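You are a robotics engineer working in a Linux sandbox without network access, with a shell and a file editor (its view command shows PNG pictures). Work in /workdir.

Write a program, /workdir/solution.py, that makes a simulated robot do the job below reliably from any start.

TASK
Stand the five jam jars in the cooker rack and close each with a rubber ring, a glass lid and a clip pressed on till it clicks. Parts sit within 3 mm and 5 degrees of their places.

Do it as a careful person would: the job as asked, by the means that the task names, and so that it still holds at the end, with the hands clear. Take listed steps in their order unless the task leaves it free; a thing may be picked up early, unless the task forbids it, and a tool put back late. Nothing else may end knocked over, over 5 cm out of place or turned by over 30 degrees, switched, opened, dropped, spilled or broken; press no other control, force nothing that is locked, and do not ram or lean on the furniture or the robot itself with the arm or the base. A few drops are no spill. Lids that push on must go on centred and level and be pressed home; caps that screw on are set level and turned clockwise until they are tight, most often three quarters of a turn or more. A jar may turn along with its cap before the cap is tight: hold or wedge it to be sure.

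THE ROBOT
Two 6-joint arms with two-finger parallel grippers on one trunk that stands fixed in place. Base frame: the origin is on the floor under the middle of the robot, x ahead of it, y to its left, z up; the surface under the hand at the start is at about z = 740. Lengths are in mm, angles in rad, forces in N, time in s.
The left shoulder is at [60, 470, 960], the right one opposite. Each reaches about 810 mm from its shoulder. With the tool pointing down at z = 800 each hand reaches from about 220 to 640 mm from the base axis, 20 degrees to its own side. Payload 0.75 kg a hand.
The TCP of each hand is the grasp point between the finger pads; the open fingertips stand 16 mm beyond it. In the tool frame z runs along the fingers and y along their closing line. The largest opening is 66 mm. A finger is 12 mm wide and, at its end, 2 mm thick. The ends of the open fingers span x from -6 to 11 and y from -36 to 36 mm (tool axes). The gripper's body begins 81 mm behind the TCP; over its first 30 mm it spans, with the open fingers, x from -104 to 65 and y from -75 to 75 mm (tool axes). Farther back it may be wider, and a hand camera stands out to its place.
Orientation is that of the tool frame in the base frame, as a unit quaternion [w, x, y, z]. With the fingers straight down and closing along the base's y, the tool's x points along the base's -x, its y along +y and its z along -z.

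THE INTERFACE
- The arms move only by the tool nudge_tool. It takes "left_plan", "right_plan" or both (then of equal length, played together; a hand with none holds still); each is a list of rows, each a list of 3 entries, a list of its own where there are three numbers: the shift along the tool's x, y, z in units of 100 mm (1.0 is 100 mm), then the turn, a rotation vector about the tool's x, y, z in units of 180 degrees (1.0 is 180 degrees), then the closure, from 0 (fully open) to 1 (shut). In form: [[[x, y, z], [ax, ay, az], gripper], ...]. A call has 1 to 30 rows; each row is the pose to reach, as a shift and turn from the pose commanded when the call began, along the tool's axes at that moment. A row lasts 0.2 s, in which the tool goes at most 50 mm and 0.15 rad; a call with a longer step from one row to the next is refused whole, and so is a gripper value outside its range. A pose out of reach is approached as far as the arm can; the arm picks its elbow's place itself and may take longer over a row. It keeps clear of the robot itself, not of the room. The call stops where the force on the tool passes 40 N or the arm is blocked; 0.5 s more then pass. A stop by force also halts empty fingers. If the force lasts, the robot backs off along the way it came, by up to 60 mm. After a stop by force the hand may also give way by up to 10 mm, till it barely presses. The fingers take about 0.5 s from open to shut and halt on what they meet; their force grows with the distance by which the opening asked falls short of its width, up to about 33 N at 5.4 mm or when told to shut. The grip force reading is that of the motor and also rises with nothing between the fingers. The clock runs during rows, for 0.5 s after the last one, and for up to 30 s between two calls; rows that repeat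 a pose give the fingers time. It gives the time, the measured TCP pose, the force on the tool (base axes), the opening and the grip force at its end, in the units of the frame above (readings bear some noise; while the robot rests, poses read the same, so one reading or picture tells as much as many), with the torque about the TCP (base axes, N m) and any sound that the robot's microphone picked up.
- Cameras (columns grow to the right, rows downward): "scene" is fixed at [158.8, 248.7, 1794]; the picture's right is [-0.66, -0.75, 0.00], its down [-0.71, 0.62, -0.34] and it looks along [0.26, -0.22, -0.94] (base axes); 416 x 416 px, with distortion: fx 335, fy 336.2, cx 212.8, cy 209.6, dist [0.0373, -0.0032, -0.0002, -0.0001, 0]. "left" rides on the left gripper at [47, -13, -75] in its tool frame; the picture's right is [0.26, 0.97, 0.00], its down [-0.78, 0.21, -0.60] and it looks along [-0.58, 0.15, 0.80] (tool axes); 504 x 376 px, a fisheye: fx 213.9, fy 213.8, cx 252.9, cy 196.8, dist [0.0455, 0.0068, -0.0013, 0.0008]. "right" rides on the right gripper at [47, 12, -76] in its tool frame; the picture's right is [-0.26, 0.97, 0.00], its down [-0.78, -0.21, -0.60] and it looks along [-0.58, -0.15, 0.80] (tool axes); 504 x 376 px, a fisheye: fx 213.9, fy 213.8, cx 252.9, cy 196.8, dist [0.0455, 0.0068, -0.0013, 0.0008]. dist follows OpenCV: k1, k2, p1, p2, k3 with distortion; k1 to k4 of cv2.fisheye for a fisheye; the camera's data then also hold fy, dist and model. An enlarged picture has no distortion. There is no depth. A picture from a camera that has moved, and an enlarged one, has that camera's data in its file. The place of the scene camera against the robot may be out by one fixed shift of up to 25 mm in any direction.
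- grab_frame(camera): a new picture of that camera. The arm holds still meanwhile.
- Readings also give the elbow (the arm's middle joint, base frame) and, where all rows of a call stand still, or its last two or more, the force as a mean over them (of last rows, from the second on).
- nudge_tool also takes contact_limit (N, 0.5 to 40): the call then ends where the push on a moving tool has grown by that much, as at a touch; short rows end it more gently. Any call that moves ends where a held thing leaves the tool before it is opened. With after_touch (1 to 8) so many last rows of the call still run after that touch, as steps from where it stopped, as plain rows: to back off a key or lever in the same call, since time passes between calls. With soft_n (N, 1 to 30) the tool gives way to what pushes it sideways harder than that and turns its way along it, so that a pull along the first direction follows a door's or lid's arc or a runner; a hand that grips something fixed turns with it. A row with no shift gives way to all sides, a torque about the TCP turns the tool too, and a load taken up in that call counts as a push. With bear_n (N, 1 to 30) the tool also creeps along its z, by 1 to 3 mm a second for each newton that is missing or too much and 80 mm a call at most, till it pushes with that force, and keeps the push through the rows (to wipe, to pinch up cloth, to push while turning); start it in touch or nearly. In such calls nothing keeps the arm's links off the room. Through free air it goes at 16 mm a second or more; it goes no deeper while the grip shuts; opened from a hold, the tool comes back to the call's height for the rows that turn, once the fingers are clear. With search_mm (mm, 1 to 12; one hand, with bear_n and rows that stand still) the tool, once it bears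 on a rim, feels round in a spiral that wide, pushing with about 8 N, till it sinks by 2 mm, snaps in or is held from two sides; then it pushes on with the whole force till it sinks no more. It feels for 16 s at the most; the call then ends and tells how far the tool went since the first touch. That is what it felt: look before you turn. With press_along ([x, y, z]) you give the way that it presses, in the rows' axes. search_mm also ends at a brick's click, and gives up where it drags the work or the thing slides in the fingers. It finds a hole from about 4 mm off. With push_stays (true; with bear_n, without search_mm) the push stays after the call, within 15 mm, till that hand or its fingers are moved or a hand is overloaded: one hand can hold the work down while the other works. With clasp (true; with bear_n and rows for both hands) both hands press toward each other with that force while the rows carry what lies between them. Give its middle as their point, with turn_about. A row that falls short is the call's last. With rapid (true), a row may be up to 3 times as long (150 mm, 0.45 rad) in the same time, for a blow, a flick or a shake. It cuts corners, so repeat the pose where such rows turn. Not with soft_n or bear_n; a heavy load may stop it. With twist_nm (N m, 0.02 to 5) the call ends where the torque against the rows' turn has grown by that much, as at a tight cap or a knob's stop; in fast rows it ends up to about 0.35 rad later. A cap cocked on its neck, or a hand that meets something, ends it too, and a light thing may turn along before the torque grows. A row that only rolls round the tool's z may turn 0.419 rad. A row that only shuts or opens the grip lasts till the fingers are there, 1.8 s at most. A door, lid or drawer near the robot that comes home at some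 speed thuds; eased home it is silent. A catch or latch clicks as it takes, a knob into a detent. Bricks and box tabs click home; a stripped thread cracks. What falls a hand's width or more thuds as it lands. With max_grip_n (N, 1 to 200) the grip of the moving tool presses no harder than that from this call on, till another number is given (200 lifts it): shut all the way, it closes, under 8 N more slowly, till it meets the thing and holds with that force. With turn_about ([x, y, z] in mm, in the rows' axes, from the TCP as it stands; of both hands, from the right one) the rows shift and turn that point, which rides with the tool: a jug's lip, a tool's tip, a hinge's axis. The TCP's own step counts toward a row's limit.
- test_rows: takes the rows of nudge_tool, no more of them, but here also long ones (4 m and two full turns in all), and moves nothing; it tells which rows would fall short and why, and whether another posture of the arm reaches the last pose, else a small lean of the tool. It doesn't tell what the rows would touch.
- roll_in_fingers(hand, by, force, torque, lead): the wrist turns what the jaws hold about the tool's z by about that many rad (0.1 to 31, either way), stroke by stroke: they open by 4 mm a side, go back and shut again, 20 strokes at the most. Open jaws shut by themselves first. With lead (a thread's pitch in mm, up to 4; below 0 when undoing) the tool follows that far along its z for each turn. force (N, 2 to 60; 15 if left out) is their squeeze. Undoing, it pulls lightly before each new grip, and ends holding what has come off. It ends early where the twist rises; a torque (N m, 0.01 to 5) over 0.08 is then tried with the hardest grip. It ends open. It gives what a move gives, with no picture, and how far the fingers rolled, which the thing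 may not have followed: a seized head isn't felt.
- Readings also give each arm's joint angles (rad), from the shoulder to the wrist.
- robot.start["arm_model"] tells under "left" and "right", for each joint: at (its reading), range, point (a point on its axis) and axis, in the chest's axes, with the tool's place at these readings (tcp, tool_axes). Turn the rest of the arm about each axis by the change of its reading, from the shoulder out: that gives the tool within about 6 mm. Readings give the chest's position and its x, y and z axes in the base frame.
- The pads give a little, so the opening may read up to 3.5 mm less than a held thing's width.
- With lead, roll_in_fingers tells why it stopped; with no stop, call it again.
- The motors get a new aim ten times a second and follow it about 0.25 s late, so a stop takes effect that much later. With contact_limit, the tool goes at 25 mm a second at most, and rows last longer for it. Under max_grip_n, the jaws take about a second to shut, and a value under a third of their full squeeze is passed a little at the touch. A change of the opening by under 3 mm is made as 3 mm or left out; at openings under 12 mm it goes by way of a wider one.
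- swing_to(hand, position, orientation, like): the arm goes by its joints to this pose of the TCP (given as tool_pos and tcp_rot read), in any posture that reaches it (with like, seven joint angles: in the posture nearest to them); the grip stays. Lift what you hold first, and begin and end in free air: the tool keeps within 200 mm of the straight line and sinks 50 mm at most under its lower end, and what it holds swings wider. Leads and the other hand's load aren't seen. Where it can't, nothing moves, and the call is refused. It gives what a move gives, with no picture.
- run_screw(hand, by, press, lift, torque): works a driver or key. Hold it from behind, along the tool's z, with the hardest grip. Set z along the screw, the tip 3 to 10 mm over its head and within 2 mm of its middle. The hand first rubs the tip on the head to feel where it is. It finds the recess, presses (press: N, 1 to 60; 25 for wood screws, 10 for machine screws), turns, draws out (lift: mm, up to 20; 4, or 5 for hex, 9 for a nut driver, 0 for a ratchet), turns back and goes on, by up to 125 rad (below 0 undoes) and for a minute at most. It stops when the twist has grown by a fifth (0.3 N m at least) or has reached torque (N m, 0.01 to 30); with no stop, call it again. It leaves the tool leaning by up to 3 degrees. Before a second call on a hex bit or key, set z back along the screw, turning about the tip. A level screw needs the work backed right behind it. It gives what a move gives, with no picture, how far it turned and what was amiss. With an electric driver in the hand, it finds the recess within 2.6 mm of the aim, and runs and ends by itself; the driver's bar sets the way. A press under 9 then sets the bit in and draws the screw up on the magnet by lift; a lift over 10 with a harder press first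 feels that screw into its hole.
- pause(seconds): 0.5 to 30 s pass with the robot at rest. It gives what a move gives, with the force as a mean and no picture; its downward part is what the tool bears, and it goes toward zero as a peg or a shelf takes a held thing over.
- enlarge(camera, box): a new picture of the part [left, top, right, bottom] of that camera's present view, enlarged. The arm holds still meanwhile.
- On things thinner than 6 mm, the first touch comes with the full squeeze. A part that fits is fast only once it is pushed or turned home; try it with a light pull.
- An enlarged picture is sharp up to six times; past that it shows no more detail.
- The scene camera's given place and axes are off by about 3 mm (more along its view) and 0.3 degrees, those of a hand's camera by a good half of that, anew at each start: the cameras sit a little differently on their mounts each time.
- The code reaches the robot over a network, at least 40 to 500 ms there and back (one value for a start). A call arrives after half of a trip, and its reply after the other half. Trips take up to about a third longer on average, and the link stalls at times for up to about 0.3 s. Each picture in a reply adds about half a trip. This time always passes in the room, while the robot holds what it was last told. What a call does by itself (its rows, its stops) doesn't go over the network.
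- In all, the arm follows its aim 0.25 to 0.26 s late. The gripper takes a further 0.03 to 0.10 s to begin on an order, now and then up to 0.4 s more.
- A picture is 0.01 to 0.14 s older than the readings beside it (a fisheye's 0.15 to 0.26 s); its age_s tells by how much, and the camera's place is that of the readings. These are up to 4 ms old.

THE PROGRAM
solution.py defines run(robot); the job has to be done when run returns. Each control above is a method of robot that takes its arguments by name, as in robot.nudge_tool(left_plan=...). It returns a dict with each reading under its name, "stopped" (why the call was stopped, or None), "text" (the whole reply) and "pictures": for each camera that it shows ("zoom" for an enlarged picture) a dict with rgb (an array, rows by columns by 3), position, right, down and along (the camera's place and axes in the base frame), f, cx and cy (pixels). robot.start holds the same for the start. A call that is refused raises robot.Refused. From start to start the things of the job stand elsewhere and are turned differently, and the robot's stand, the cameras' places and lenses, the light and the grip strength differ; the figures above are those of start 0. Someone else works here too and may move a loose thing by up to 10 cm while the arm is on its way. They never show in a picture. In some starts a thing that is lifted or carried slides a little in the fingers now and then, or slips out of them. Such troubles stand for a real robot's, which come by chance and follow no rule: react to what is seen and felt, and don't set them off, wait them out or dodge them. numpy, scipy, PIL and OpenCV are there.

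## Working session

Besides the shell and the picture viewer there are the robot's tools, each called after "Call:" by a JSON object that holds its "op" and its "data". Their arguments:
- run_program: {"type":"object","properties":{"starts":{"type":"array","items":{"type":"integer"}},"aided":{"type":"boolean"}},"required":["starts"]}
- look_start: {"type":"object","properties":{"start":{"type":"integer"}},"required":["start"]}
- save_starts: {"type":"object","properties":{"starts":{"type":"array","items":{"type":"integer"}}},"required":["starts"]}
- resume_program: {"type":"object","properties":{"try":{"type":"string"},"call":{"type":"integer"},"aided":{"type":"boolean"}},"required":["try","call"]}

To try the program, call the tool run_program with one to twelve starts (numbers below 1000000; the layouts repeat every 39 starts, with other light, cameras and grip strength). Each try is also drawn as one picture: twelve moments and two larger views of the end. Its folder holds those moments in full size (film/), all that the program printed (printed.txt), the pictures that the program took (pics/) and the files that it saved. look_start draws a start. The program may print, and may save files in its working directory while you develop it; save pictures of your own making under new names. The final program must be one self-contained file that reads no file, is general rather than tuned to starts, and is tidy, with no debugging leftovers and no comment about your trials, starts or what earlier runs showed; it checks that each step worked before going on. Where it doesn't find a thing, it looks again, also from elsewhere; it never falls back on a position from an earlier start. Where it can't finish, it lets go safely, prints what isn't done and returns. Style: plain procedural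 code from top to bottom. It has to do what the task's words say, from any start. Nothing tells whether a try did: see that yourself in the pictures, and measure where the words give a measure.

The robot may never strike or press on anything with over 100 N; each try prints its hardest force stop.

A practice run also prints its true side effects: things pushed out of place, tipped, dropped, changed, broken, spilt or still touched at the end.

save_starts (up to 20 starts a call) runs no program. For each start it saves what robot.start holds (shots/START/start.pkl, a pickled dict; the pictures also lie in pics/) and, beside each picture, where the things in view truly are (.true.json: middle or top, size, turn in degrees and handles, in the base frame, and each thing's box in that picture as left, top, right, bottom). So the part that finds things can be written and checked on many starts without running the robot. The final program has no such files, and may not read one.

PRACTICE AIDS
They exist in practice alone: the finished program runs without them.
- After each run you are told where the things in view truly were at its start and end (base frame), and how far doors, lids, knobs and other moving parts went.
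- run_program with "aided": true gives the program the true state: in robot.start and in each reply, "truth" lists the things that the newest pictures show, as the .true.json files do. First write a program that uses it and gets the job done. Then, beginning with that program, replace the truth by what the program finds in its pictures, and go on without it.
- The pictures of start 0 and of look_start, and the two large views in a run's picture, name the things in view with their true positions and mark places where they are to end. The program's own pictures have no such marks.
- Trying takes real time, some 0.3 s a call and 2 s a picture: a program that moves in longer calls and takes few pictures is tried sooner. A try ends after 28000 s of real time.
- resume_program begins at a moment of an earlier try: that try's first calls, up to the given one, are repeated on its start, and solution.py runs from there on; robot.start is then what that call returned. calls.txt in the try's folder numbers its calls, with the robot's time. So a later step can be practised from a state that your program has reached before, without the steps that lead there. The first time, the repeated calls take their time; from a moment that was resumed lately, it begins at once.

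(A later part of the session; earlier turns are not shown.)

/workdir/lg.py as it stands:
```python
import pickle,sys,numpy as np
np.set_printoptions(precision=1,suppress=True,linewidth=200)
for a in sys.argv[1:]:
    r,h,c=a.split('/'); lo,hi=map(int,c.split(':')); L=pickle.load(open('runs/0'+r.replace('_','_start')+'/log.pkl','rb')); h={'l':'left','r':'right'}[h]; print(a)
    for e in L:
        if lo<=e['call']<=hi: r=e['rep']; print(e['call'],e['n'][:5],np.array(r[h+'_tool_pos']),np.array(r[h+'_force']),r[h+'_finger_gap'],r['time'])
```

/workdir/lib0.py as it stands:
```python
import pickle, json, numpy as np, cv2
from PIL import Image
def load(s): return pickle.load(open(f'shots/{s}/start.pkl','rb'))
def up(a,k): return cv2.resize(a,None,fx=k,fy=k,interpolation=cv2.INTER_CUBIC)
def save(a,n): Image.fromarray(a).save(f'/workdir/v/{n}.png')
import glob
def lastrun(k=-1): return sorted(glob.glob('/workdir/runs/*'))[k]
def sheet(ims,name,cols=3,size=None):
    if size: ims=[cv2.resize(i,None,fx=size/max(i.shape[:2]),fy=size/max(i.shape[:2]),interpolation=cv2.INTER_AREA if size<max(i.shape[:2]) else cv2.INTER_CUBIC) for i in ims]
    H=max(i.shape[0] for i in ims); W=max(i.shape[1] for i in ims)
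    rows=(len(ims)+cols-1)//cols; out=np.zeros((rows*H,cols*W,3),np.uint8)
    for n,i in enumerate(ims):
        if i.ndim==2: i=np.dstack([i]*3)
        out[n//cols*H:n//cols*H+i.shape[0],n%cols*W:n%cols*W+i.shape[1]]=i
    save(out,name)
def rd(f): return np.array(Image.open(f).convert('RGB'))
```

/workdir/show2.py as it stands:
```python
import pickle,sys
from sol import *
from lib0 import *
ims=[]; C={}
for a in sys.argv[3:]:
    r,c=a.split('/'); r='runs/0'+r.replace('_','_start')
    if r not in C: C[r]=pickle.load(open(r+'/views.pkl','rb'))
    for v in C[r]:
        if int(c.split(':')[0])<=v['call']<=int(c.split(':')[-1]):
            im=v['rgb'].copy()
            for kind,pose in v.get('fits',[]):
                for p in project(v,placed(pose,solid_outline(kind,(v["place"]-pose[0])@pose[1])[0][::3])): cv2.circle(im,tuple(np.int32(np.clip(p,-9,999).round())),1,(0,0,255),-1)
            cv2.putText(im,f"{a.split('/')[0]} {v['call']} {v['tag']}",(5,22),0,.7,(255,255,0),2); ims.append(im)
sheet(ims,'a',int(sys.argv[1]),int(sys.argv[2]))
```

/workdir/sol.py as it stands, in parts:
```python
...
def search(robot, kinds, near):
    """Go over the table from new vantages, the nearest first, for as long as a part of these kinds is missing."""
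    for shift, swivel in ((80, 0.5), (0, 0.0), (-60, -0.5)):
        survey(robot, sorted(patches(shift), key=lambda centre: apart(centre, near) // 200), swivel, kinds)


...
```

View /workdir/v/a.png

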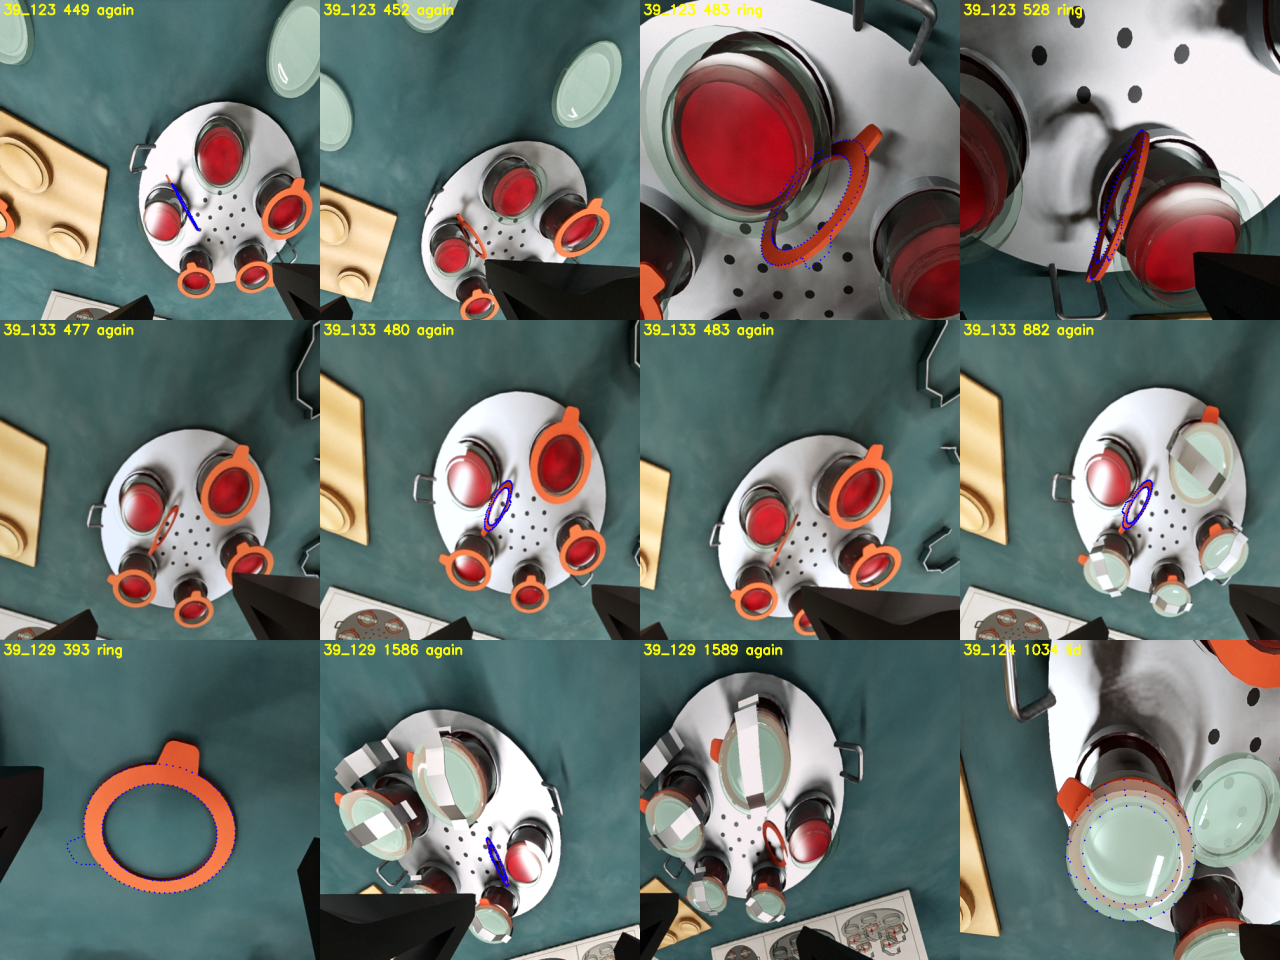

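```bash
cd /workdir && cat > t67.py <<'E'
import glob,re,collections
C=collections.Counter(); n=0; M=collections.Counter()
for d in sorted(glob.glob('runs/02[6-9]_*')+glob.glob('runs/03[789]_*')):
    try: L=open(d+'/out.txt').read().split('\n')
    except: continue
    n+=1; kind=None; inj=False; ev=[]
    for l in L:
        m=re.search(r'\] MOVE (\w+)',l)
        if m: kind=m[1]; inj=False; M[kind]+=1; cur=l; done=False
        if 'INJECT' in l: inj=True
        if 'PUT FAILED' in l and not inj and float(l.split()[-1])<0.4: C[kind]+=1; ev.append(kind[0]+l.split(']')[0][1:])
    if ev: print(d[5:],*ev,end=' | ')
print('\n',n,C,M)
E
python3 t67.py; sed -n '/^\[389/,/^\[42[0-9]\] NOT/p' runs/039_start129/out.txt | cut -c1-120; python3 lg.py 39_129/l/394:401 | cut -c1-120; sed -n '/^\[715/,/^\[81[0-9]\] NOT/p' runs/039_start131/out.txt | cut -c1-130; python3 lg.py 39_131/l/755:767 | cut -c1-120;  python3 show2.py 4 320 39_131/720:790
```

```text
026_start1 l504 | 026_start2 r391 | 026_start4 r345 | 027_start14 r405 | 027_start17 r325 r401 | 029_start42 r375 r433 c921 | 029_start43 j211 | 037_start118 r520 l783 | 037_start158 r344 r475 | 037_start173 r503 r531 | 038_start130 r596 r651 l756 r1086 | 039_start124 r443 | 039_start129 r486 r1563 | 039_start132 j329 | 
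 57 Counter({'ring': 18, 'lid': 3, 'jar': 2, 'clip': 1}) Counter({'clip': 551, 'ring': 536, 'jar': 361, 'lid': 333})
[389] rack seen [-0.1 -0.3  0. ] -0.05
[389] MOVE ring left 8 32 3.33 [392.1 105.5 741.5] -> [564.1  85.9 808. ] seat
[393]   sight ring 1.02 [ 0.9 -0.3 -0.9] deg [0. 0. 0.]
[393]    cover 0.95 tilt 0.0
[400] grip ring 0.0 miss [ 0.1 -2.8  4.3] F [-2.7  2.8  6.5] 11.84
[400] NOT GRIPPED [ 0.1 -2.8  4.3] F [-2.7  2.8  6.5]
[407] stray 0.96 [391.5 112.3 741.9]
[413]   sight ring 1.02 [-0.1  0.   0.4] deg [0. 0. 0.]
[413]    cover 0.96 tilt 0.0
[416] rack seen [-0.4 -0.4  0. ] -0.14
[416] MOVE ring left 8 32 3.34 [391.3 112.3 742.3] -> [564.1  85.9 808. ] seat
[420]   sight ring 1.02 [ 1.  -0.4 -1.8] deg [0. 0. 0.]
[420]    cover 0.95 tilt 0.0
[426] grip ring 0.0 miss [ 0.5 -3.2  4.9] F [-3.6  4.1  8.6] 11.81
[426] NOT GRIPPED [ 0.5 -3.2  4.9] F [-3.6  4.1  8.6]
39_129/l/394:401
394 nudge [380.6  80.9 796.6] [ 2.3 -2.6  1.3] 32.0 637.0
395 nudge [383.1  79.  782.9] [-4.   5.8  1.7] 32.0 638.6
396 nudge [380.2  82.  770.4] [-1.4  1.3  1.2] 32.0 640.4
397 nudge [379.7  80.  762.9] [-0.4  2.2  0.7] 32.0 642.0
398 nudge [381.8  79.4 762.8] [-0.6 -0.1  0.5] 32.0 643.5
399 nudge [381.5  79.9 757.2] [-3.   5.1  4.9] 32.0 645.3
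400 nudge [381.1  76.3 757.4] [-2.4  3.2  6.2] 0.0 646.9
401 nudge [381.4  76.  757.8] [ 1.4 -1.2  0.8] 32.0 649.8
[715] INJECT swing [320.3 226.2 885.9]
[716] TEXT heard: thud
[717] PUT FAILED 0.0
[722]   upset clip 0.84 [ 2.   1.7 28.5] deg [ -0.2 -89.8  -0.2]
[727] rack seen [-0.1 -0.1  0. ] -0.19
[727] MOVE clip left -60 32 0.07 [301.6 240.2 768.5] -> [315.1 340.  765. ] relay
[733]   upset clip 0.76 [-14.3  -0.2  -1.1] deg [  -1.     0.  -179.9]
[739] rack seen [ 0.  -0.3  0. ] 0.21
[739] MOVE clip left 60 32 0.07 [287.3 239.9 767.5] -> [306.4 340.  776. ] relay
[745]   upset clip 0.78 [13.8 -0.   0.5] deg [  -0.5   -0.  -179.9]
[751] rack seen [ 0.1 -0.1  0. ] 0.18
[751] MOVE clip left -60 32 0.07 [301.2 239.9 767.9] -> [315.1 340.  765. ] relay
[757]   upset clip 0.79 [ 0.2  0.2 -0.1] deg [-0.   0.1 -0.1]
[763] grip clip 27.9 miss [-0.3  0.3  3.2] F [-3.1  2.1 12. ] 11.59
[763] NOT GRIPPED [-0.3  0.3  3.2] F [-3.1  2.1 12. ]
[765] STOP stopped in row 3 (left hand): the held thing left the tool; the commanded pose is now the measured one
[771]   upset clip 0.89 [ 2.8  0.1 28.3] deg [  0.1 -89.9   0.1]
[776] rack seen [ 0.1 -0.1  0. ] -0.06
[776] MOVE clip left -60 32 0.06 [302.1 240.2 768.3] -> [434.2 324.2 776. ] relay
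[782]   upset clip 0.78 [-0.3 -0.1 -0.7] deg [-0.  -0.1  0.1]
[788] grip clip 28.2 miss [ 0.9 -0.1  3.3] F [-1.2  1.9 13.5] 11.58
[788] NOT GRIPPED [ 0.9 -0.1  3.3] F [-1.2  1.9 13.5]
[789] STOP stopped in row 1 (left hand): the force on the tool passed its limit at 40 N (the readings are from after the stop); th
[796]   upset clip 0.88 [ 4.5  0.4 28.1] deg [  0.5 -90.1   0.5]
[801] rack seen [ 0.  -0.1  0. ] 0.05
[801] MOVE clip left -60 32 0.06 [302.3 240.5 768.1] -> [434.2 324.2 776. ] relay
[807]   upset clip 0.8 [-0.3 -0.1 -0.5] deg [-0.   0.1  0.1]
[814] grip clip 28.2 miss [0.6 0.  3.3] F [-2.3  2.3 15. ] 11.55
[814] NOT GRIPPED [0.6 0.  3.3] F [-2.3  2.3 15. ]
39_131/l/755:767
755 nudge [311.  254.1 895.2] [-2.9  2.6 -1.5] 65.7 1342.1
756 nudge [310.9 254.  834.6] [ 0.1 -0.4  2. ] 65.7 1344.2
758 nudge [309.1 253.7 833.3] [ 0.6 -0.4  0.9] 31.9 1355.8
759 nudge [309.7 255.4 820.5] [-0.9  0.3  1.7] 31.9 1357.5
760 nudge [311.9 253.9 810.8] [ 0.1 -0.9  2.4] 31.9 1359.4
761 nudge [311.3 254.  801.8] [ 0.4 -0.2  1.9] 31.9 1361.3
762 nudge [310.2 254.9 790.8] [-2.   1.2  8. ] 32.2 1363.5
763 nudge [310.7 254.7 792.2] [-3.3  2.  12.3] 27.9 1365.2
764 nudge [311.2 254.7 790.1] [ 0.4 -0.7  5.6] 33.5 1366.9
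765 nudge [310.7 253.4 808.4] [-0.7 -0.4 -3.1] 31.9 1368.3
766 nudge [311.1 253.7 808.5] [0.3 0.8 1.4] 66.0 1370.1
767 nudge [311.8 252.4 900. ] [-1.3 -0.4 -3. ] 66.0 1372.4
```

View /workdir/v/a.png

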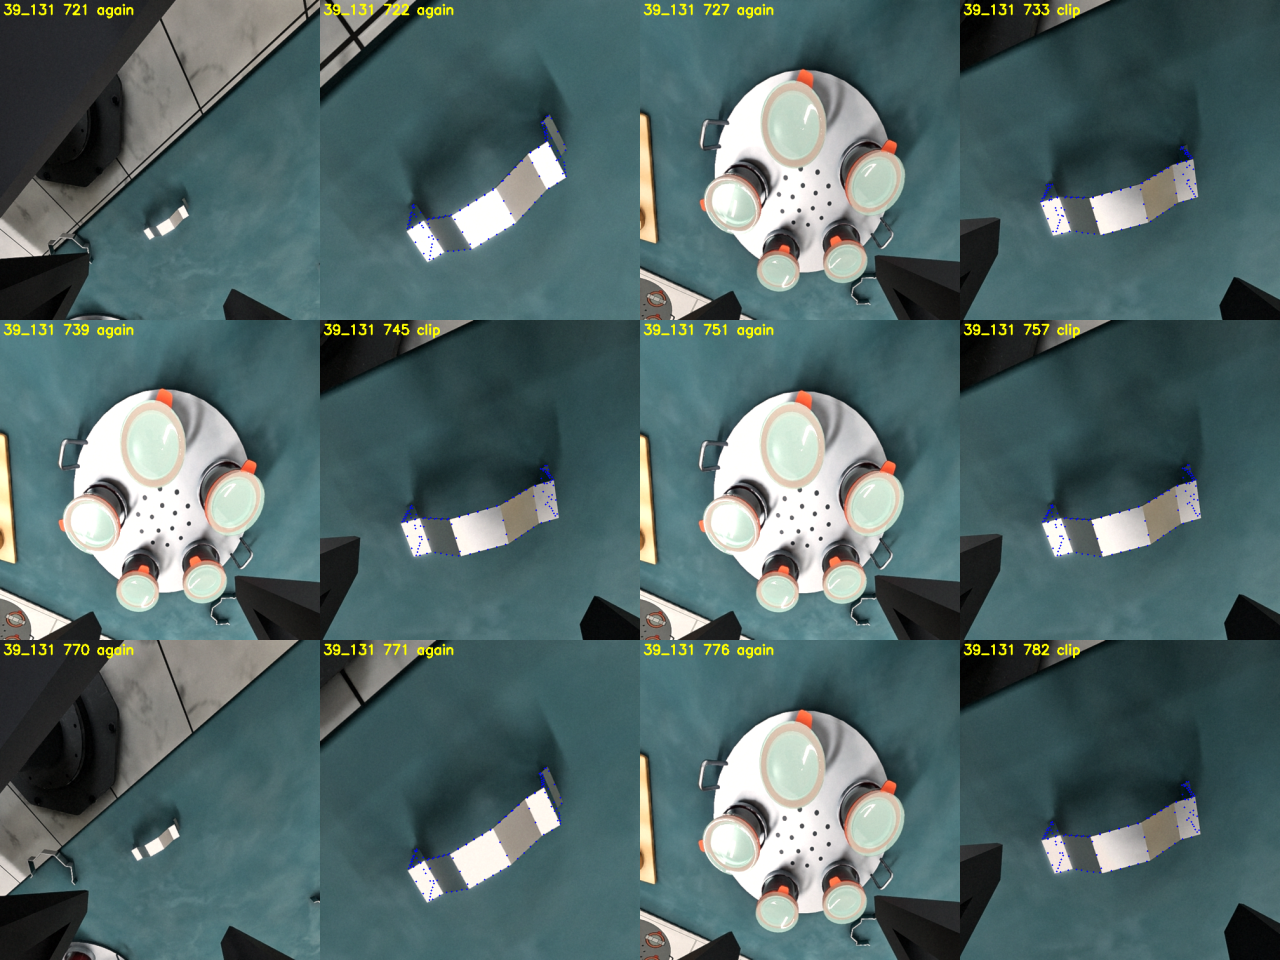

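```bash
cd /workdir && cat > t68.py <<'E'
import glob,re,collections
R=[]
for d in sorted(glob.glob('runs/02[6-9]_*')+glob.glob('runs/03[3789]_*')):
    try: T=open(d+'/out.txt').read()
    except: continue
    for blk in re.split(r'(?=\[\d+\] MOVE )',T)[1:]:
        m=re.match(r'\[(\d+)\] MOVE ring (\w+) (-?\d+) (\d+) ([\d.]+) \[(.*?)\] -> \[(.*?)\] (\w+)',blk)
        if not m: continue
        g=re.search(r'grip ring ([\d.]+) miss \[(.*?)\] F \[(.*?)\]',blk); p=[float(x) for x in m[6].split()]
        if not g and 'NOT GRIPPED' not in blk: continue
        res='NG' if 'NOT GRIPPED' in blk else 'inj' if 'INJECT' in blk else 'slip' if re.search(r'PUT FAILED 0\.[0-3]',blk) else 'pf' if 'PUT FAILED' in blk else 'ok'
        where='table' if p[2]<744.5 else 'stand' if 757<p[2]<761 else 'jar' if 806<p[2]<810 else 'odd'
        R.append((where,m[4],int(m[3]),res,d[5:],m[1],g and float(g[1]),g and g[2],g and g[3]))
C=collections.defaultdict(collections.Counter)
for r in R: C[r[0],r[1]][r[3]]+=1
for k in sorted(C): print(k,dict(C[k]))
for r in sorted(R,key=lambda r:r[2]):
    if r[0]=='table' and r[1]=='32': print(*r[2:])
print([r[2:6] for r in R if r[3]=='slip' and r[0]!='table'])
E
python3 t68.py
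```

```text
('jar', '30') {'ok': 11, 'NG': 1}
('jar', '32') {'ok': 19, 'slip': 3, 'inj': 1}
('odd', '17') {'NG': 22, 'ok': 8}
('odd', '30') {'ok': 4, 'NG': 1}
('odd', '32') {'ok': 17, 'NG': 4, 'slip': 1, 'inj': 1}
('stand', '17') {'ok': 4, 'NG': 64}
('stand', '30') {'ok': 97, 'slip': 5, 'NG': 4}
('stand', '32') {'ok': 152, 'slip': 1, 'NG': 6, 'inj': 27}
('table', '17') {'slip': 3, 'ok': 5}
('table', '30') {'ok': 1}
('table', '32') {'ok': 15, 'slip': 5, 'NG': 7}
-12 slip 037_start118 506 12.0 1.5 2.7 2.  -4.2 -1.  10. 
-12 ok 037_start118 591 11.9  0.  -1.4  2.3 -3.7 -2.2 12.6
-12 ok 038_start130 1146 12.6 1.6 1.3 2.2 -1.8 -2.   3.6
-12 ok 039_start131 515 12.4 1.4 0.1 2.4 -4.  -3.7  7.7
-12 ok 039_start132 662 11.9  0.9 -1.9  2.1 -2.7 -4.2 11.1
0 ok 029_start47 485 12.4 0.8 1.1 2.1 -3.1 -3.   5.6
0 ok 038_start122 571 12.3  0.5 -0.3  1.6 -2.7 -2.7  5.3
0 slip 038_start130 1073 12.6 0.7 0.9 1.8 -2.7 -2.3  6.9
0 ok 038_start135 505 11.9 -1.8  1.3  2.2 -4.1 -4.3  8. 
0 ok 038_start197 964 12.5 -1.6  1.6  2.4 -2.7 -3.   3.3
0 ok 039_start124 358 12.5 -0.4  0.5  2.1 -4.9  0.8  6.9
8 NG 037_start118 535 22.8 1.7 2.1 4.7 -10.2  -4.5  24.3
8 NG 037_start118 562 0.0 2.2 2.7 5.3 -12.9  -4.2  30.1
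8 ok 037_start173 547 11.6 -2.2  0.7  2.4 -7.5 -3.9  7.8
8 slip 038_start130 637 12.6 0.3 0.4 2.  -2.4 -2.1  5.3
8 NG 038_start130 1041 0.0 1.  0.6 4.5 -5.  -4.6 12.3
8 NG 039_start129 389 0.0  0.1 -2.8  4.3 -2.7  2.8  6.5
8 NG 039_start129 416 0.0  0.5 -3.2  4.9 -3.6  4.1  8.6
8 NG 039_start129 442 0.0  1.9 -3.1  4.5 -3.5  3.7  8.6
8 NG 039_start132 605 None None None
32 ok 029_start42 576 11.4  0.8 -1.   2.4 -3.9  6.2  3.8
32 ok 037_start158 869 11.6 -0.4  0.4  2.5 -2.4 -2.5  4.9
32 ok 038_start121 561 11.4 -0.6 -1.   2.4 -4.1  4.4  8.7
32 ok 039_start124 522 11.7 -1.1 -0.5  2.6 -2.5  3.4  6.2
32 ok 039_start128 638 11.2 0.3 1.6 2.5 -1.2 -2.4  3.9
43 slip 039_start129 469 11.2  0.5 -0.7  1.8 -4.4  3.5  4.9
43 slip 039_start129 1536 10.8 -0.6  0.8  2.  -3.2  3.3  6.5
[(20, 'slip', '026_start2', '378'), (8, 'slip', '026_start4', '331'), (8, 'slip', '027_start14', '390'), (8, 'slip', '027_start17', '311'), (8, 'slip', '027_start17', '386'), (32, 'slip', '029_start42', '360'), (32, 'slip', '029_start42', '416'), (20, 'slip', '037_start158', '328'), (32, 'slip', '037_start158', '456'), (0, 'slip', '038_start130', '582')]
```

```bash
cd /workdir && wc -l src/*.py && cat build.sh && cat src/a_core.py
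```

```text
  465 src/a_core.py
  156 src/b_rack.py
  312 src/c_parts.py
  252 src/d_world.py
   52 src/dev.py
  223 src/e_plan.py
  358 src/f_job.py
 1818 total
#!/bin/bash
cd /workdir; cat src/[a-z]_*.py | grep -v '#dev$' > sol.py
if [ "$1" = final ]; then cp sol.py solution.py; else cat src/[a-z]_*.py src/dev.py $1 > solution.py; fi; python3 -m py_compile solution.py sol.py
"""Stand five jam jars in the cooker rack and close each with a ring, a lid and a clip."""
import cv2
import numpy as np
from scipy.optimize import least_squares
from scipy.spatial.transform import Rotation

# ---------------------------------------------------------------- geometry (mm, rad)

TABLE = 740.0
UP = np.array([0.0, 0.0, 1.0])
LEVEL = 0 * UP, np.eye(3)
SIDE = {"left": -1.0, "right": 1.0}
UPPER_ARM = np.array([60.0, 0.0, 300.0])
FOREARM = 300.0
HAND = 199.75
JOINT_LOW = np.array([-2.9, -1.7, 0.45, -2.0, -1.7, -2.95])
JOINT_HIGH = np.array([2.9, 1.22, 2.95, 2.0, 2.12, 2.95])
TRUNK_EDGE = np.array([168.0, 831.0])
HAND_BALLS = np.array([[0, -33, -3, 27], [0, 33, -3, 27], [0, -21, -76, 62], [0, 21, -76, 62], [-45, 0, -105, 66.0]])
USUAL_LAG = np.array([[0, -22, -9, 0, 0, 0], [5.5, 13, 5, 3, 2, 4]]).T * 1e-3


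def turn(vector):
    return cv2.Rodrigues(np.asarray(vector, float))[0]


def turn_vector(matrix):
    return Rotation.from_matrix(matrix).as_rotvec()


def rot_y(angle):
    c, s = np.cos(angle), np.sin(angle)
    return np.array([[c, 0 * c, -s], [0 * c, 1 + 0 * c, 0 * c], [s, 0 * c, c]]).T


def rot_z(angle):
    c, s = np.cos(angle), np.sin(angle)
    return np.array([[c, s, 0 * c], [-s, c, 0 * c], [0 * c, 0 * c, 1 + 0 * c]]).T


def undone(axes):
    return np.swapaxes(axes, -1, -2)


def wrap(angle):
    return (angle + np.pi) % (2 * np.pi) - np.pi


def heading(vector):
    return np.arctan2(vector[..., 1], vector[..., 0])


def flat(angle):
    return np.array([np.cos(angle), np.sin(angle), 0.0])


def at_height(point, z):
    return np.array([point[0], point[1], z], float)


def apart(a, b):
    return np.hypot(a[..., 0] - b[..., 0], a[..., 1] - b[..., 1])


def aim(azimuth, lean):
    """Tool axes with the fingers down, leaning by lean toward azimuth and closing level."""
    return rot_z(azimuth) @ rot_y(np.pi - lean)


def placed(pose, points):
    return pose[0] + np.asarray(points, float) @ pose[1].T


def composed(a, b):
    """Pose b, given in the frame of pose a. A pose is a place and a matrix of axes, or arrays of them."""
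    return a[0] + (a[1] @ b[0][..., None])[..., 0], a[1] @ b[1]


def inverted(pose):
    return -pose[1].T @ pose[0], pose[1].T


def raised(pose, height):
    return pose[0] + height * UP, pose[1]


def moved(pose, change):
    """A pose after a shift and a turn along its own axes."""
    return composed(pose, (change[:3], turn(change[3:])))


def blend(a, b, part):
    return a[0] + (b[0] - a[0]) * part, turn(turn_vector(b[1] @ a[1].T) * part) @ a[1]


def circle(centre, radius, count=24):
    angles = (np.arange(count) + 0.5) * 2 * np.pi / count
    return np.asarray(centre, float) + radius * np.stack([np.cos(angles), np.sin(angles), 0 * angles], 1)


# ---------------------------------------------------------------- arm model

def shoulder(hand):
    return np.array([60.0, -470.0 * SIDE[hand], 960.0])


def chain(hand, q, faults=None):
    """Frames before each joint and at the tool; faults holds a small shift and turn for each."""
    s = SIDE[hand]
    turns = [rot_z(s * q[0]), rot_y(q[1]), rot_y(q[2]), rot_z(s * q[3]), rot_y(q[4]), rot_z(s * q[5]), np.eye(3)]
    links = [0 * UP, UPPER_ARM, FOREARM * UP, 0 * UP, 0 * UP, HAND * UP, 0 * UP]
    place, axes, frames = shoulder(hand), np.eye(3), []
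    for k in range(7):
        if faults is not None:
            place, axes = place + axes @ faults[k, :3], axes @ turn(faults[k, 3:])
        frames.append((place, axes))
        axes = axes @ turns[k]
        place = place + axes @ links[k]
    return frames


def tool_at(hand, q, faults=None):
    return chain(hand, q, faults)[-1]


def joints_for(hand, pose, like=None):
    """Joint angles for a pose as the motors read it, with the wrist turned as in like; out of reach, the arm is straight."""
    s, upper, bend = SIDE[hand], np.linalg.norm(UPPER_ARM), np.arctan2(UPPER_ARM[0], UPPER_ARM[2])
    wrist = pose[0] - HAND * pose[1][..., 2] - shoulder(hand)
    elbow = np.arccos(np.clip(((wrist ** 2).sum(-1) - upper ** 2 - FOREARM ** 2) / (2 * upper * FOREARM), -1, 1))
    lift = np.arctan2(apart(wrist, 0 * UP), wrist[..., 2]) - np.arctan2(FOREARM * np.sin(elbow), upper + FOREARM * np.cos(elbow))
    m = np.moveaxis(undone(rot_z(heading(wrist)) @ rot_y(lift + elbow)) @ pose[1], (-2, -1), (0, 1))
    roll = 0.0 if like is None else s * like[3]
    sign = np.where(m[0, 2] * np.cos(roll) + m[1, 2] * np.sin(roll) > (-0.3 * abs(m[1, 2]) if like is None else 0), 1.0, -1.0)
    return np.array([s * heading(wrist), lift - bend, elbow + bend, s * np.arctan2(sign * m[1, 2], sign * m[0, 2]),
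                     sign * np.arccos(np.clip(m[2, 2], -1, 1)), s * np.arctan2(sign * m[2, 1], -sign * m[2, 0])])


def finger_points(gap):
    """Points along the edges of one finger and then the other, in the tool frame."""
    return np.array([(x, s * y, 16 - back) for s in (-1, 1) for back in (0, 12, 28, 46, 66)
                     for x in (-1.35 - 0.36 * back, 9 + 0.1 * back) for y in (gap / 2, gap / 2 + 2 + min(0.55 * back, 30))])


ARM = {}
HEARD = []
FAULT_SPREAD = np.array([[40, 40, 8, .006, .006, .08],
                         [1.5, 1.5, 1.5, .005, .025, .005],
                         [1.5, 1.5, 1.5, .005, .025, .005],
                         [2, 2, 1.5, .008, .008, .06],
                         [2, 2, 1.5, .005, .06, .005],
                         [1.5, 1.5, 1.5, .005, .005, .06],
                         [2, 2, 2, .004, .004, .004]])


def true_pose(hand):
    arm = ARM[hand]
    return tool_at(hand, arm["q"], arm["faults"])


def joints_to_reach(hand, pose, like=None, rounds=5):
    """What the joints must read for the tool to be truly at this pose."""
    q = joints_for(hand, pose, like)
    for _ in range(rounds):
        plain, real = tool_at(hand, q), tool_at(hand, q, ARM[hand]["faults"])
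        q = joints_for(hand, (pose[0] + plain[0] - real[0], pose[1] @ undone(real[1]) @ plain[1]), like)
    return q


def joint_margin(hand, q):
    """How far the joints are from their limits, the wrist from being straight, and the hand from the robot's trunk."""
    place, axes = tool_at(hand, q)
    balls = place[..., None, :] + HAND_BALLS[:, :3] @ undone(axes)
    from_trunk = (np.linalg.norm(np.maximum(balls[..., ::2] - TRUNK_EDGE, 0), axis=-1) - HAND_BALLS[:, 3]).min(-1)
    return np.min([np.minimum(q.T - JOINT_LOW, JOINT_HIGH - q.T).min(-1), abs(q[4]) - 0.22, (from_trunk - 8) / 150], 0)


def fit_faults(hand):
    """Fit the arm's faults to all poses at which its camera was truly located."""
    arm = ARM[hand]
    faults = arm["faults"].copy()
    for _ in range(5):
        rows, misses = [np.diag(1 / FAULT_SPREAD.ravel())], [-(faults / FAULT_SPREAD).ravel()]
        for q, seen in arm["located"]:
            frames = chain(hand, q, faults)
            place, axes = frames[-1]
            slope = np.hstack([np.block([[a, np.cross(a.T, place - p).T], [0 * a, a]]) for p, a in frames])
            weight = np.array([2.5, 2.5, 2.5, 500, 500, 500])
            miss = np.r_[seen[0] - place, turn_vector(seen[1] @ axes.T)] * weight
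            trust = 1.0 if arm["rough"] else min(1.0, (4.0 / (np.linalg.norm(miss) + 1e-9)) ** 0.5)
            rows.append(trust * slope * weight[:, None])
            misses.append(trust * miss)
        faults += np.linalg.lstsq(np.vstack(rows), np.hstack(misses), rcond=None)[0].reshape(7, 6)
        arm["rough"] = False
    arm["faults"] = faults


# ---------------------------------------------------------------- motion

def take_readings(reply):
    for hand in SIDE:
        w, x, y, z = reply[hand + "_tcp_rot"]
        read = np.array(reply[hand + "_tool_pos"], float), Rotation.from_quat([x, y, z, w]).as_matrix()
        ARM[hand].update(read=read, q=joints_for(hand, read, np.delete(reply[hand + "_joint angles"], 2)), gap=reply[hand + "_finger_gap"],
                         force=np.array(reply.get(hand + "_mean force", reply[hand + "_force"])))
    HEARD.extend(line for line in reply.get("text", "").splitlines() if line.startswith("heard"))
    return reply


def set_up_arms(robot):
    for hand in SIDE:
        ARM[hand] = dict(faults=np.zeros((7, 6)), located=[], views=[], rough=True, closure=0.0, parked=False, load=np.zeros((0, 3)),
                         balance=np.ones(3), lag=USUAL_LAG.copy(), doubt=np.array([np.eye(2) * 0.003 ** 2] * 6))
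    take_readings(robot.start)
    for hand, arm in ARM.items():
        view = as_view(robot.start["pictures"][hand])
        place, axes = arm["sent"] = arm["read"]
        arm["lens"] = view
        arm["mount"] = axes.T @ (view["place"] - place), axes.T @ view["axes"]


def lag_scale(hand, q):
    """The shoulder sags and rubs the more, the farther out the wrist is."""
    return np.array([1, max(apart(chain(hand, q)[4][0], shoulder(hand)), 220) / 520, 1, 1, 1, 1])


def lag_for(hand, q, way):
    """How far each joint's command must lead it; way runs from -1 (back) over 0 (at rest) to 1."""
    sag, rub = ARM[hand]["lag"].T
    return (sag + way * rub) * lag_scale(hand, q)


def learn_lag(hand, aimed, way):
    """Filter each driven joint's sag and friction from how far short of its command it came to rest."""
    arm = ARM[hand]
    seen = (aimed - arm["q"]) / lag_scale(hand, arm["q"])
    for j in np.flatnonzero(abs(way) == 1):
        slope, doubt = np.array([1, way[j]]), arm["doubt"][j]
        gain = doubt @ slope / (slope @ doubt @ slope + 0.0012 ** 2)
        arm["lag"][j] += gain * np.clip(seen[j] - slope @ arm["lag"][j], -0.015, 0.015)
        doubt -= np.outer(gain, slope @ doubt)
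    arm["lag"] = np.clip(arm["lag"], USUAL_LAG - [0.022, 0.006], USUAL_LAG + [0.022, 0.006])


def send(robot, hand, poses, closures=None):
    """Play commanded poses, cut into rows that the robot accepts."""
    arm = ARM[hand]
    closures = closures or [arm["closure"]] * len(poses)
    steps, before = [], arm["sent"]
    for pose, closure in zip(poses, closures):
        count = 1 + int(max(np.linalg.norm(pose[0] - before[0]) / 48, np.linalg.norm(turn_vector(pose[1] @ before[1].T)) / 0.14))
        steps += [(blend(before, pose, (k + 1) / count), closure) for k in range(count)]
        before = pose
    for first in range(0, len(steps), 30):
        place, axes = arm["sent"]
        part = steps[first:first + 30]
        rows = [[(axes.T @ (p - place) / 100).tolist(), (turn_vector(axes.T @ a) / np.pi).tolist(), float(c)] for (p, a), c in part]
        reply = take_readings(robot.nudge_tool(**{hand + "_plan": rows}))
        arm["sent"], arm["closure"] = part[-1]
        if "commanded pose is now the measured" in reply["text"]:
            arm["sent"] = arm["read"]
        if reply["stopped"]:
            break
    return reply


def follow(robot, hand, goals, step=35.0, touching=False):
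    """Go through true poses on straight lines, leading each joint by its sag and friction."""
    arm = ARM[hand]
    before, first, poses = arm["read"], arm["q"], []
    q = first
    for goal in goals:
        goal = tool_at(hand, joints_to_reach(hand, goal, q))
        count = 1 + int(max(np.linalg.norm(goal[0] - before[0]) / step, np.linalg.norm(turn_vector(goal[1] @ before[1].T)) / 0.11))
        for k in range(count):
            q, q_before = joints_for(hand, blend(before, goal, (k + 1) / count), q), q
            way = np.clip((q - q_before) * count / 0.0015, -1, 1)
            aimed = q + lag_for(hand, q, way)
            poses.append(tool_at(hand, aimed))
        before = goal
    waist_at_rest = tool_at(hand, q + lag_for(hand, q, way * [0, 1, 1, 1, 1, 1]))
    reply = send(robot, hand, poses + [poses[-1], waist_at_rest])
    arm["doubt"] += np.diag([1, 0.05]) * (0.0004 + min(0.003, 0.015 * abs(q - first).max())) ** 2
    if not (reply["stopped"] or touching or "out of reach" in reply["text"]) and abs(arm["q"][4]) > 0.2 and arm["q"][2] > 0.42:
        learn_lag(hand, aimed, way)
    return not reply["stopped"] and np.linalg.norm(arm["read"][0] - goal[0]) < 40


def by_wrist(hand, goal, point):
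    """The goal, tilted a little about a point of the tool so that the wrist need only rise or sink."""
    target, lever = goal[0] + goal[1] @ point, goal[1] @ (point + HAND * UP)
    place, axes = true_pose(hand)
    wanted = target - place + HAND * axes[:, 2]
    wanted[2] = -np.sqrt(max(lever @ lever - wanted[:2] @ wanted[:2], 1))
    tilt = np.cross(lever, wanted) / (lever @ lever)
    axes = turn(tilt * min(1, 0.02 / (np.linalg.norm(tilt) + 1e-9))) @ goal[1]
    return target - axes @ point, axes


def lower(robot, hand, goal, entry, point):
    """Come straight down to a pose, with a point of the tool in line from entry mm above it; False if held up or out of line."""
    def miss():
        return placed(true_pose(hand), point) - placed(goal, point)

    free = follow(robot, hand, [raised(goal, entry + 20)], 8)
    for height in entry + np.array([10, 1, 0, -1, -2]):
        if not free or (height <= entry and (apart(miss(), 0 * UP) < 0.9 or miss()[2] < entry - 1.5)):
            break
        free = follow(robot, hand, [by_wrist(hand, raised(goal, min(height, miss()[2] - 0.7)), point)], 4)
    free = free and apart(miss(), 0 * UP) < 3.5
    for height in np.linspace(entry, 0, 2 + int(entry // 13))[1:]:
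        free = free and follow(robot, hand, [by_wrist(hand, raised(goal, height), point)], 4, touching=True) and miss()[2] < height + 5
    return free


def set_gap(robot, hand, gap):
    """Ask the fingers for this opening and wait for them."""
    closure = float(np.clip(1 - gap / 66.0, 0, 1))
    return send(robot, hand, [ARM[hand]["sent"]] * 3, [closure] * 3)


def swing(robot, hand, q):
    """Move the arm by its joints, through free air; a swing that the robot refuses is made in halves."""
    arm = ARM[hand]
    arm["doubt"] += np.diag([1, 0.05]) * 0.003 ** 2
    arm["parked"] = False
    goals = [q + lag_for(hand, q, np.sign(q - arm["q"]))]
    for _ in range(24):
        place, axes = tool_at(hand, goals[-1])
        x, y, z, w = Rotation.from_matrix(axes).as_quat().tolist()
        try:
            reply = take_readings(robot.swing_to(hand=hand, position=place.tolist(), orientation=[w, x, y, z], like=np.insert(goals[-1], 2, 0).tolist()))
        except robot.Refused:
            say("SWING REFUSED", goals[-1])  #dev
            goals.append((arm["q"] + goals[-1]) / 2)
            continue
        if reply["stopped"]:
            arm["sent"] = arm["read"]
            return False
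        arm["sent"] = place, axes
        goals.pop()
        if not goals:
            return not send(robot, hand, [arm["sent"]])["stopped"]
    return False


# ---------------------------------------------------------------- cameras

def as_view(picture):
    return dict(picture, place=np.array(picture["position"], float),
                axes=turn(turn_vector(np.array([picture["right"], picture["down"], picture["along"]], float).T)))


def project(view, points):
    d = (np.asarray(points, float) - view["place"]) @ view["axes"]
    k = view.get("dist")
    if view.get("model") == "fisheye":
        radius = np.hypot(d[..., 0], d[..., 1]) + 1e-9
        angle = np.arctan2(radius, d[..., 2])
        gain = angle * np.polyval([k[3], k[2], k[1], k[0], 1], angle ** 2) / radius
    else:
        gain = 1 / np.maximum(d[..., 2], 1e-3)
        if k is not None:
            gain = gain * np.polyval([k[1], k[0], 1], np.minimum((d[..., 0] ** 2 + d[..., 1] ** 2) * gain ** 2, 2))
    return np.stack([view["cx"] + view["f"] * gain * d[..., 0], view["cy"] + view.get("fy", view["f"]) * gain * d[..., 1]], -1)


def seen_from(view, hand, pose):
    """The same picture with its camera put where it is when the tool has this pose."""
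    place, axes = ARM[hand]["mount"]
    return dict(view, place=pose[0] + pose[1] @ place, axes=pose[1] @ axes)


def tool_of(view, hand):
    place, axes = ARM[hand]["mount"]
    tool_axes = view["axes"] @ axes.T
    return view["place"] - tool_axes @ place, tool_axes


def look(robot, hand, points, margin=8):
    """An enlarged picture of these points from the hand's camera, at its true place."""
    pixels = project(seen_from(ARM[hand]["lens"], hand, true_pose(hand)), points)
    low = np.clip(pixels.min(0) - margin, [45, 0], [420, 330])
    high = np.clip(pixels.max(0) + margin, low + 30, [460, 375])
    view = as_view(robot.enlarge(camera=hand, box=[int(v) for v in (*low, *high)])["pictures"]["zoom"])
    arm = ARM[hand]
    q = joints_for(hand, (arm["read"][0], view["axes"] @ arm["mount"][1].T), arm["q"])
    hidden = np.zeros(view["rgb"].shape[:2], np.float32)
    for finger in finger_points(arm["gap"]).reshape(2, -1, 3):
        cv2.fillConvexPoly(hidden, cv2.convexHull(project(seen_from(view, hand, LEVEL), finger).clip(-9999, 9999).astype(np.int32)), 1)
    balanced = np.uint8(np.minimum(view["rgb"] * arm["balance"], 255))
    return dict(seen_from(view, hand, tool_at(hand, q, arm["faults"])), rgb=balanced, hand=hand, q=q, fingers=hidden)


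def sample(image, pixels):
    grid = pixels.reshape(-1, pixels.shape[-2], 2).astype(np.float32)
    values = cv2.remap(image, grid[..., 0], grid[..., 1], cv2.INTER_LINEAR, borderMode=cv2.BORDER_CONSTANT, borderValue=[np.nan] * 4)
    return values.reshape(pixels.shape[:-1] + image.shape[2:])


def plan_grid(centre, half, grain):
    steps = np.arange(-half, half + grain / 2, grain)
    x, y = np.meshgrid(steps, steps, indexing="ij")
    return np.stack([x, y, 0 * x], -1) + centre


def brightness(view, blur=0.7):
    return cv2.GaussianBlur(view["rgb"].astype(np.float32).mean(2), (0, 0), blur)


def log_colours(view, blur=0.8):
    return np.log(cv2.GaussianBlur(view["rgb"].astype(np.float32), (0, 0), blur) + 20)


def is_table(colours):
    return colours[..., 0] - colours[..., 1] < -0.17


def is_jam(colours):
    return (colours[..., 0] - colours[..., 1] > 0.3) & (colours[..., 1] - colours[..., 2] < 0.15)


def is_rubber(colours):
    """Orange, and more so the darker it is, since wood looks orange in the shade."""
    red, green, blue = np.moveaxis(colours, -1, 0)
    return (red - green > np.minimum(0.22 + 0.75 * (5.62 - red), 0.55)) & (green - blue > 0.18)


def shifted(view, change):
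    return dict(view, place=view["place"] + change[:3], axes=turn(change[3:]) @ view["axes"])


def outline_pixels(view, points, along, outward):
    """Pixels of outline points, and the unit normals there that point outward."""
    pixels = project(view, points)
    step = project(view, points + 0.1 * along) - pixels
    normals = np.stack([step[:, 1], -step[:, 0]], 1)
    normals /= np.linalg.norm(normals, axis=1)[:, None] + 1e-12
    side = ((project(view, points + 0.1 * outward) - pixels) * normals).sum(1)
    return pixels, normals * np.where(side > 0, 1, -1)[:, None]


def find_edges(image, pixels, normals, reach, least, ridge=False):
    """Along each normal, where the image falls most steeply, or where it has a thin bright line."""
    offsets = np.arange(-reach - 2, reach + 2.01, 0.5)
    values = sample(image, pixels[:, None] + normals[:, None] * offsets[None, :, None])
    if ridge:
        strength = values[:, 4:-4] - np.maximum(values[:, :-8], values[:, 8:])
    else:
        strength = values[:, 2:-6] - values[:, 6:-2]
    strength, offsets = np.nan_to_num(strength), offsets[4:-4]
    best = np.argmax(strength * (1 - 0.4 * (offsets / reach) ** 2), 1)
    inner = np.clip(best, 1, len(offsets) - 2)
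    a, b, c = (strength[np.arange(len(pixels)), inner + k] for k in (-1, 0, 1))
    offset = offsets[inner] + 0.5 * np.clip(0.5 * (a - c) / np.minimum(a - 2 * b + c, -1e-6), -1, 1)
    return pixels + normals * offset[:, None], (best == inner) & (b > least)


def round_outline(centre, radius, count, sign=1):
    outward = circle(0 * UP, 1, count)
    return centre + radius * outward, np.cross(UP, outward), sign * outward


def joined(outlines):
    return [np.vstack(part) for part in zip(*outlines)]
```

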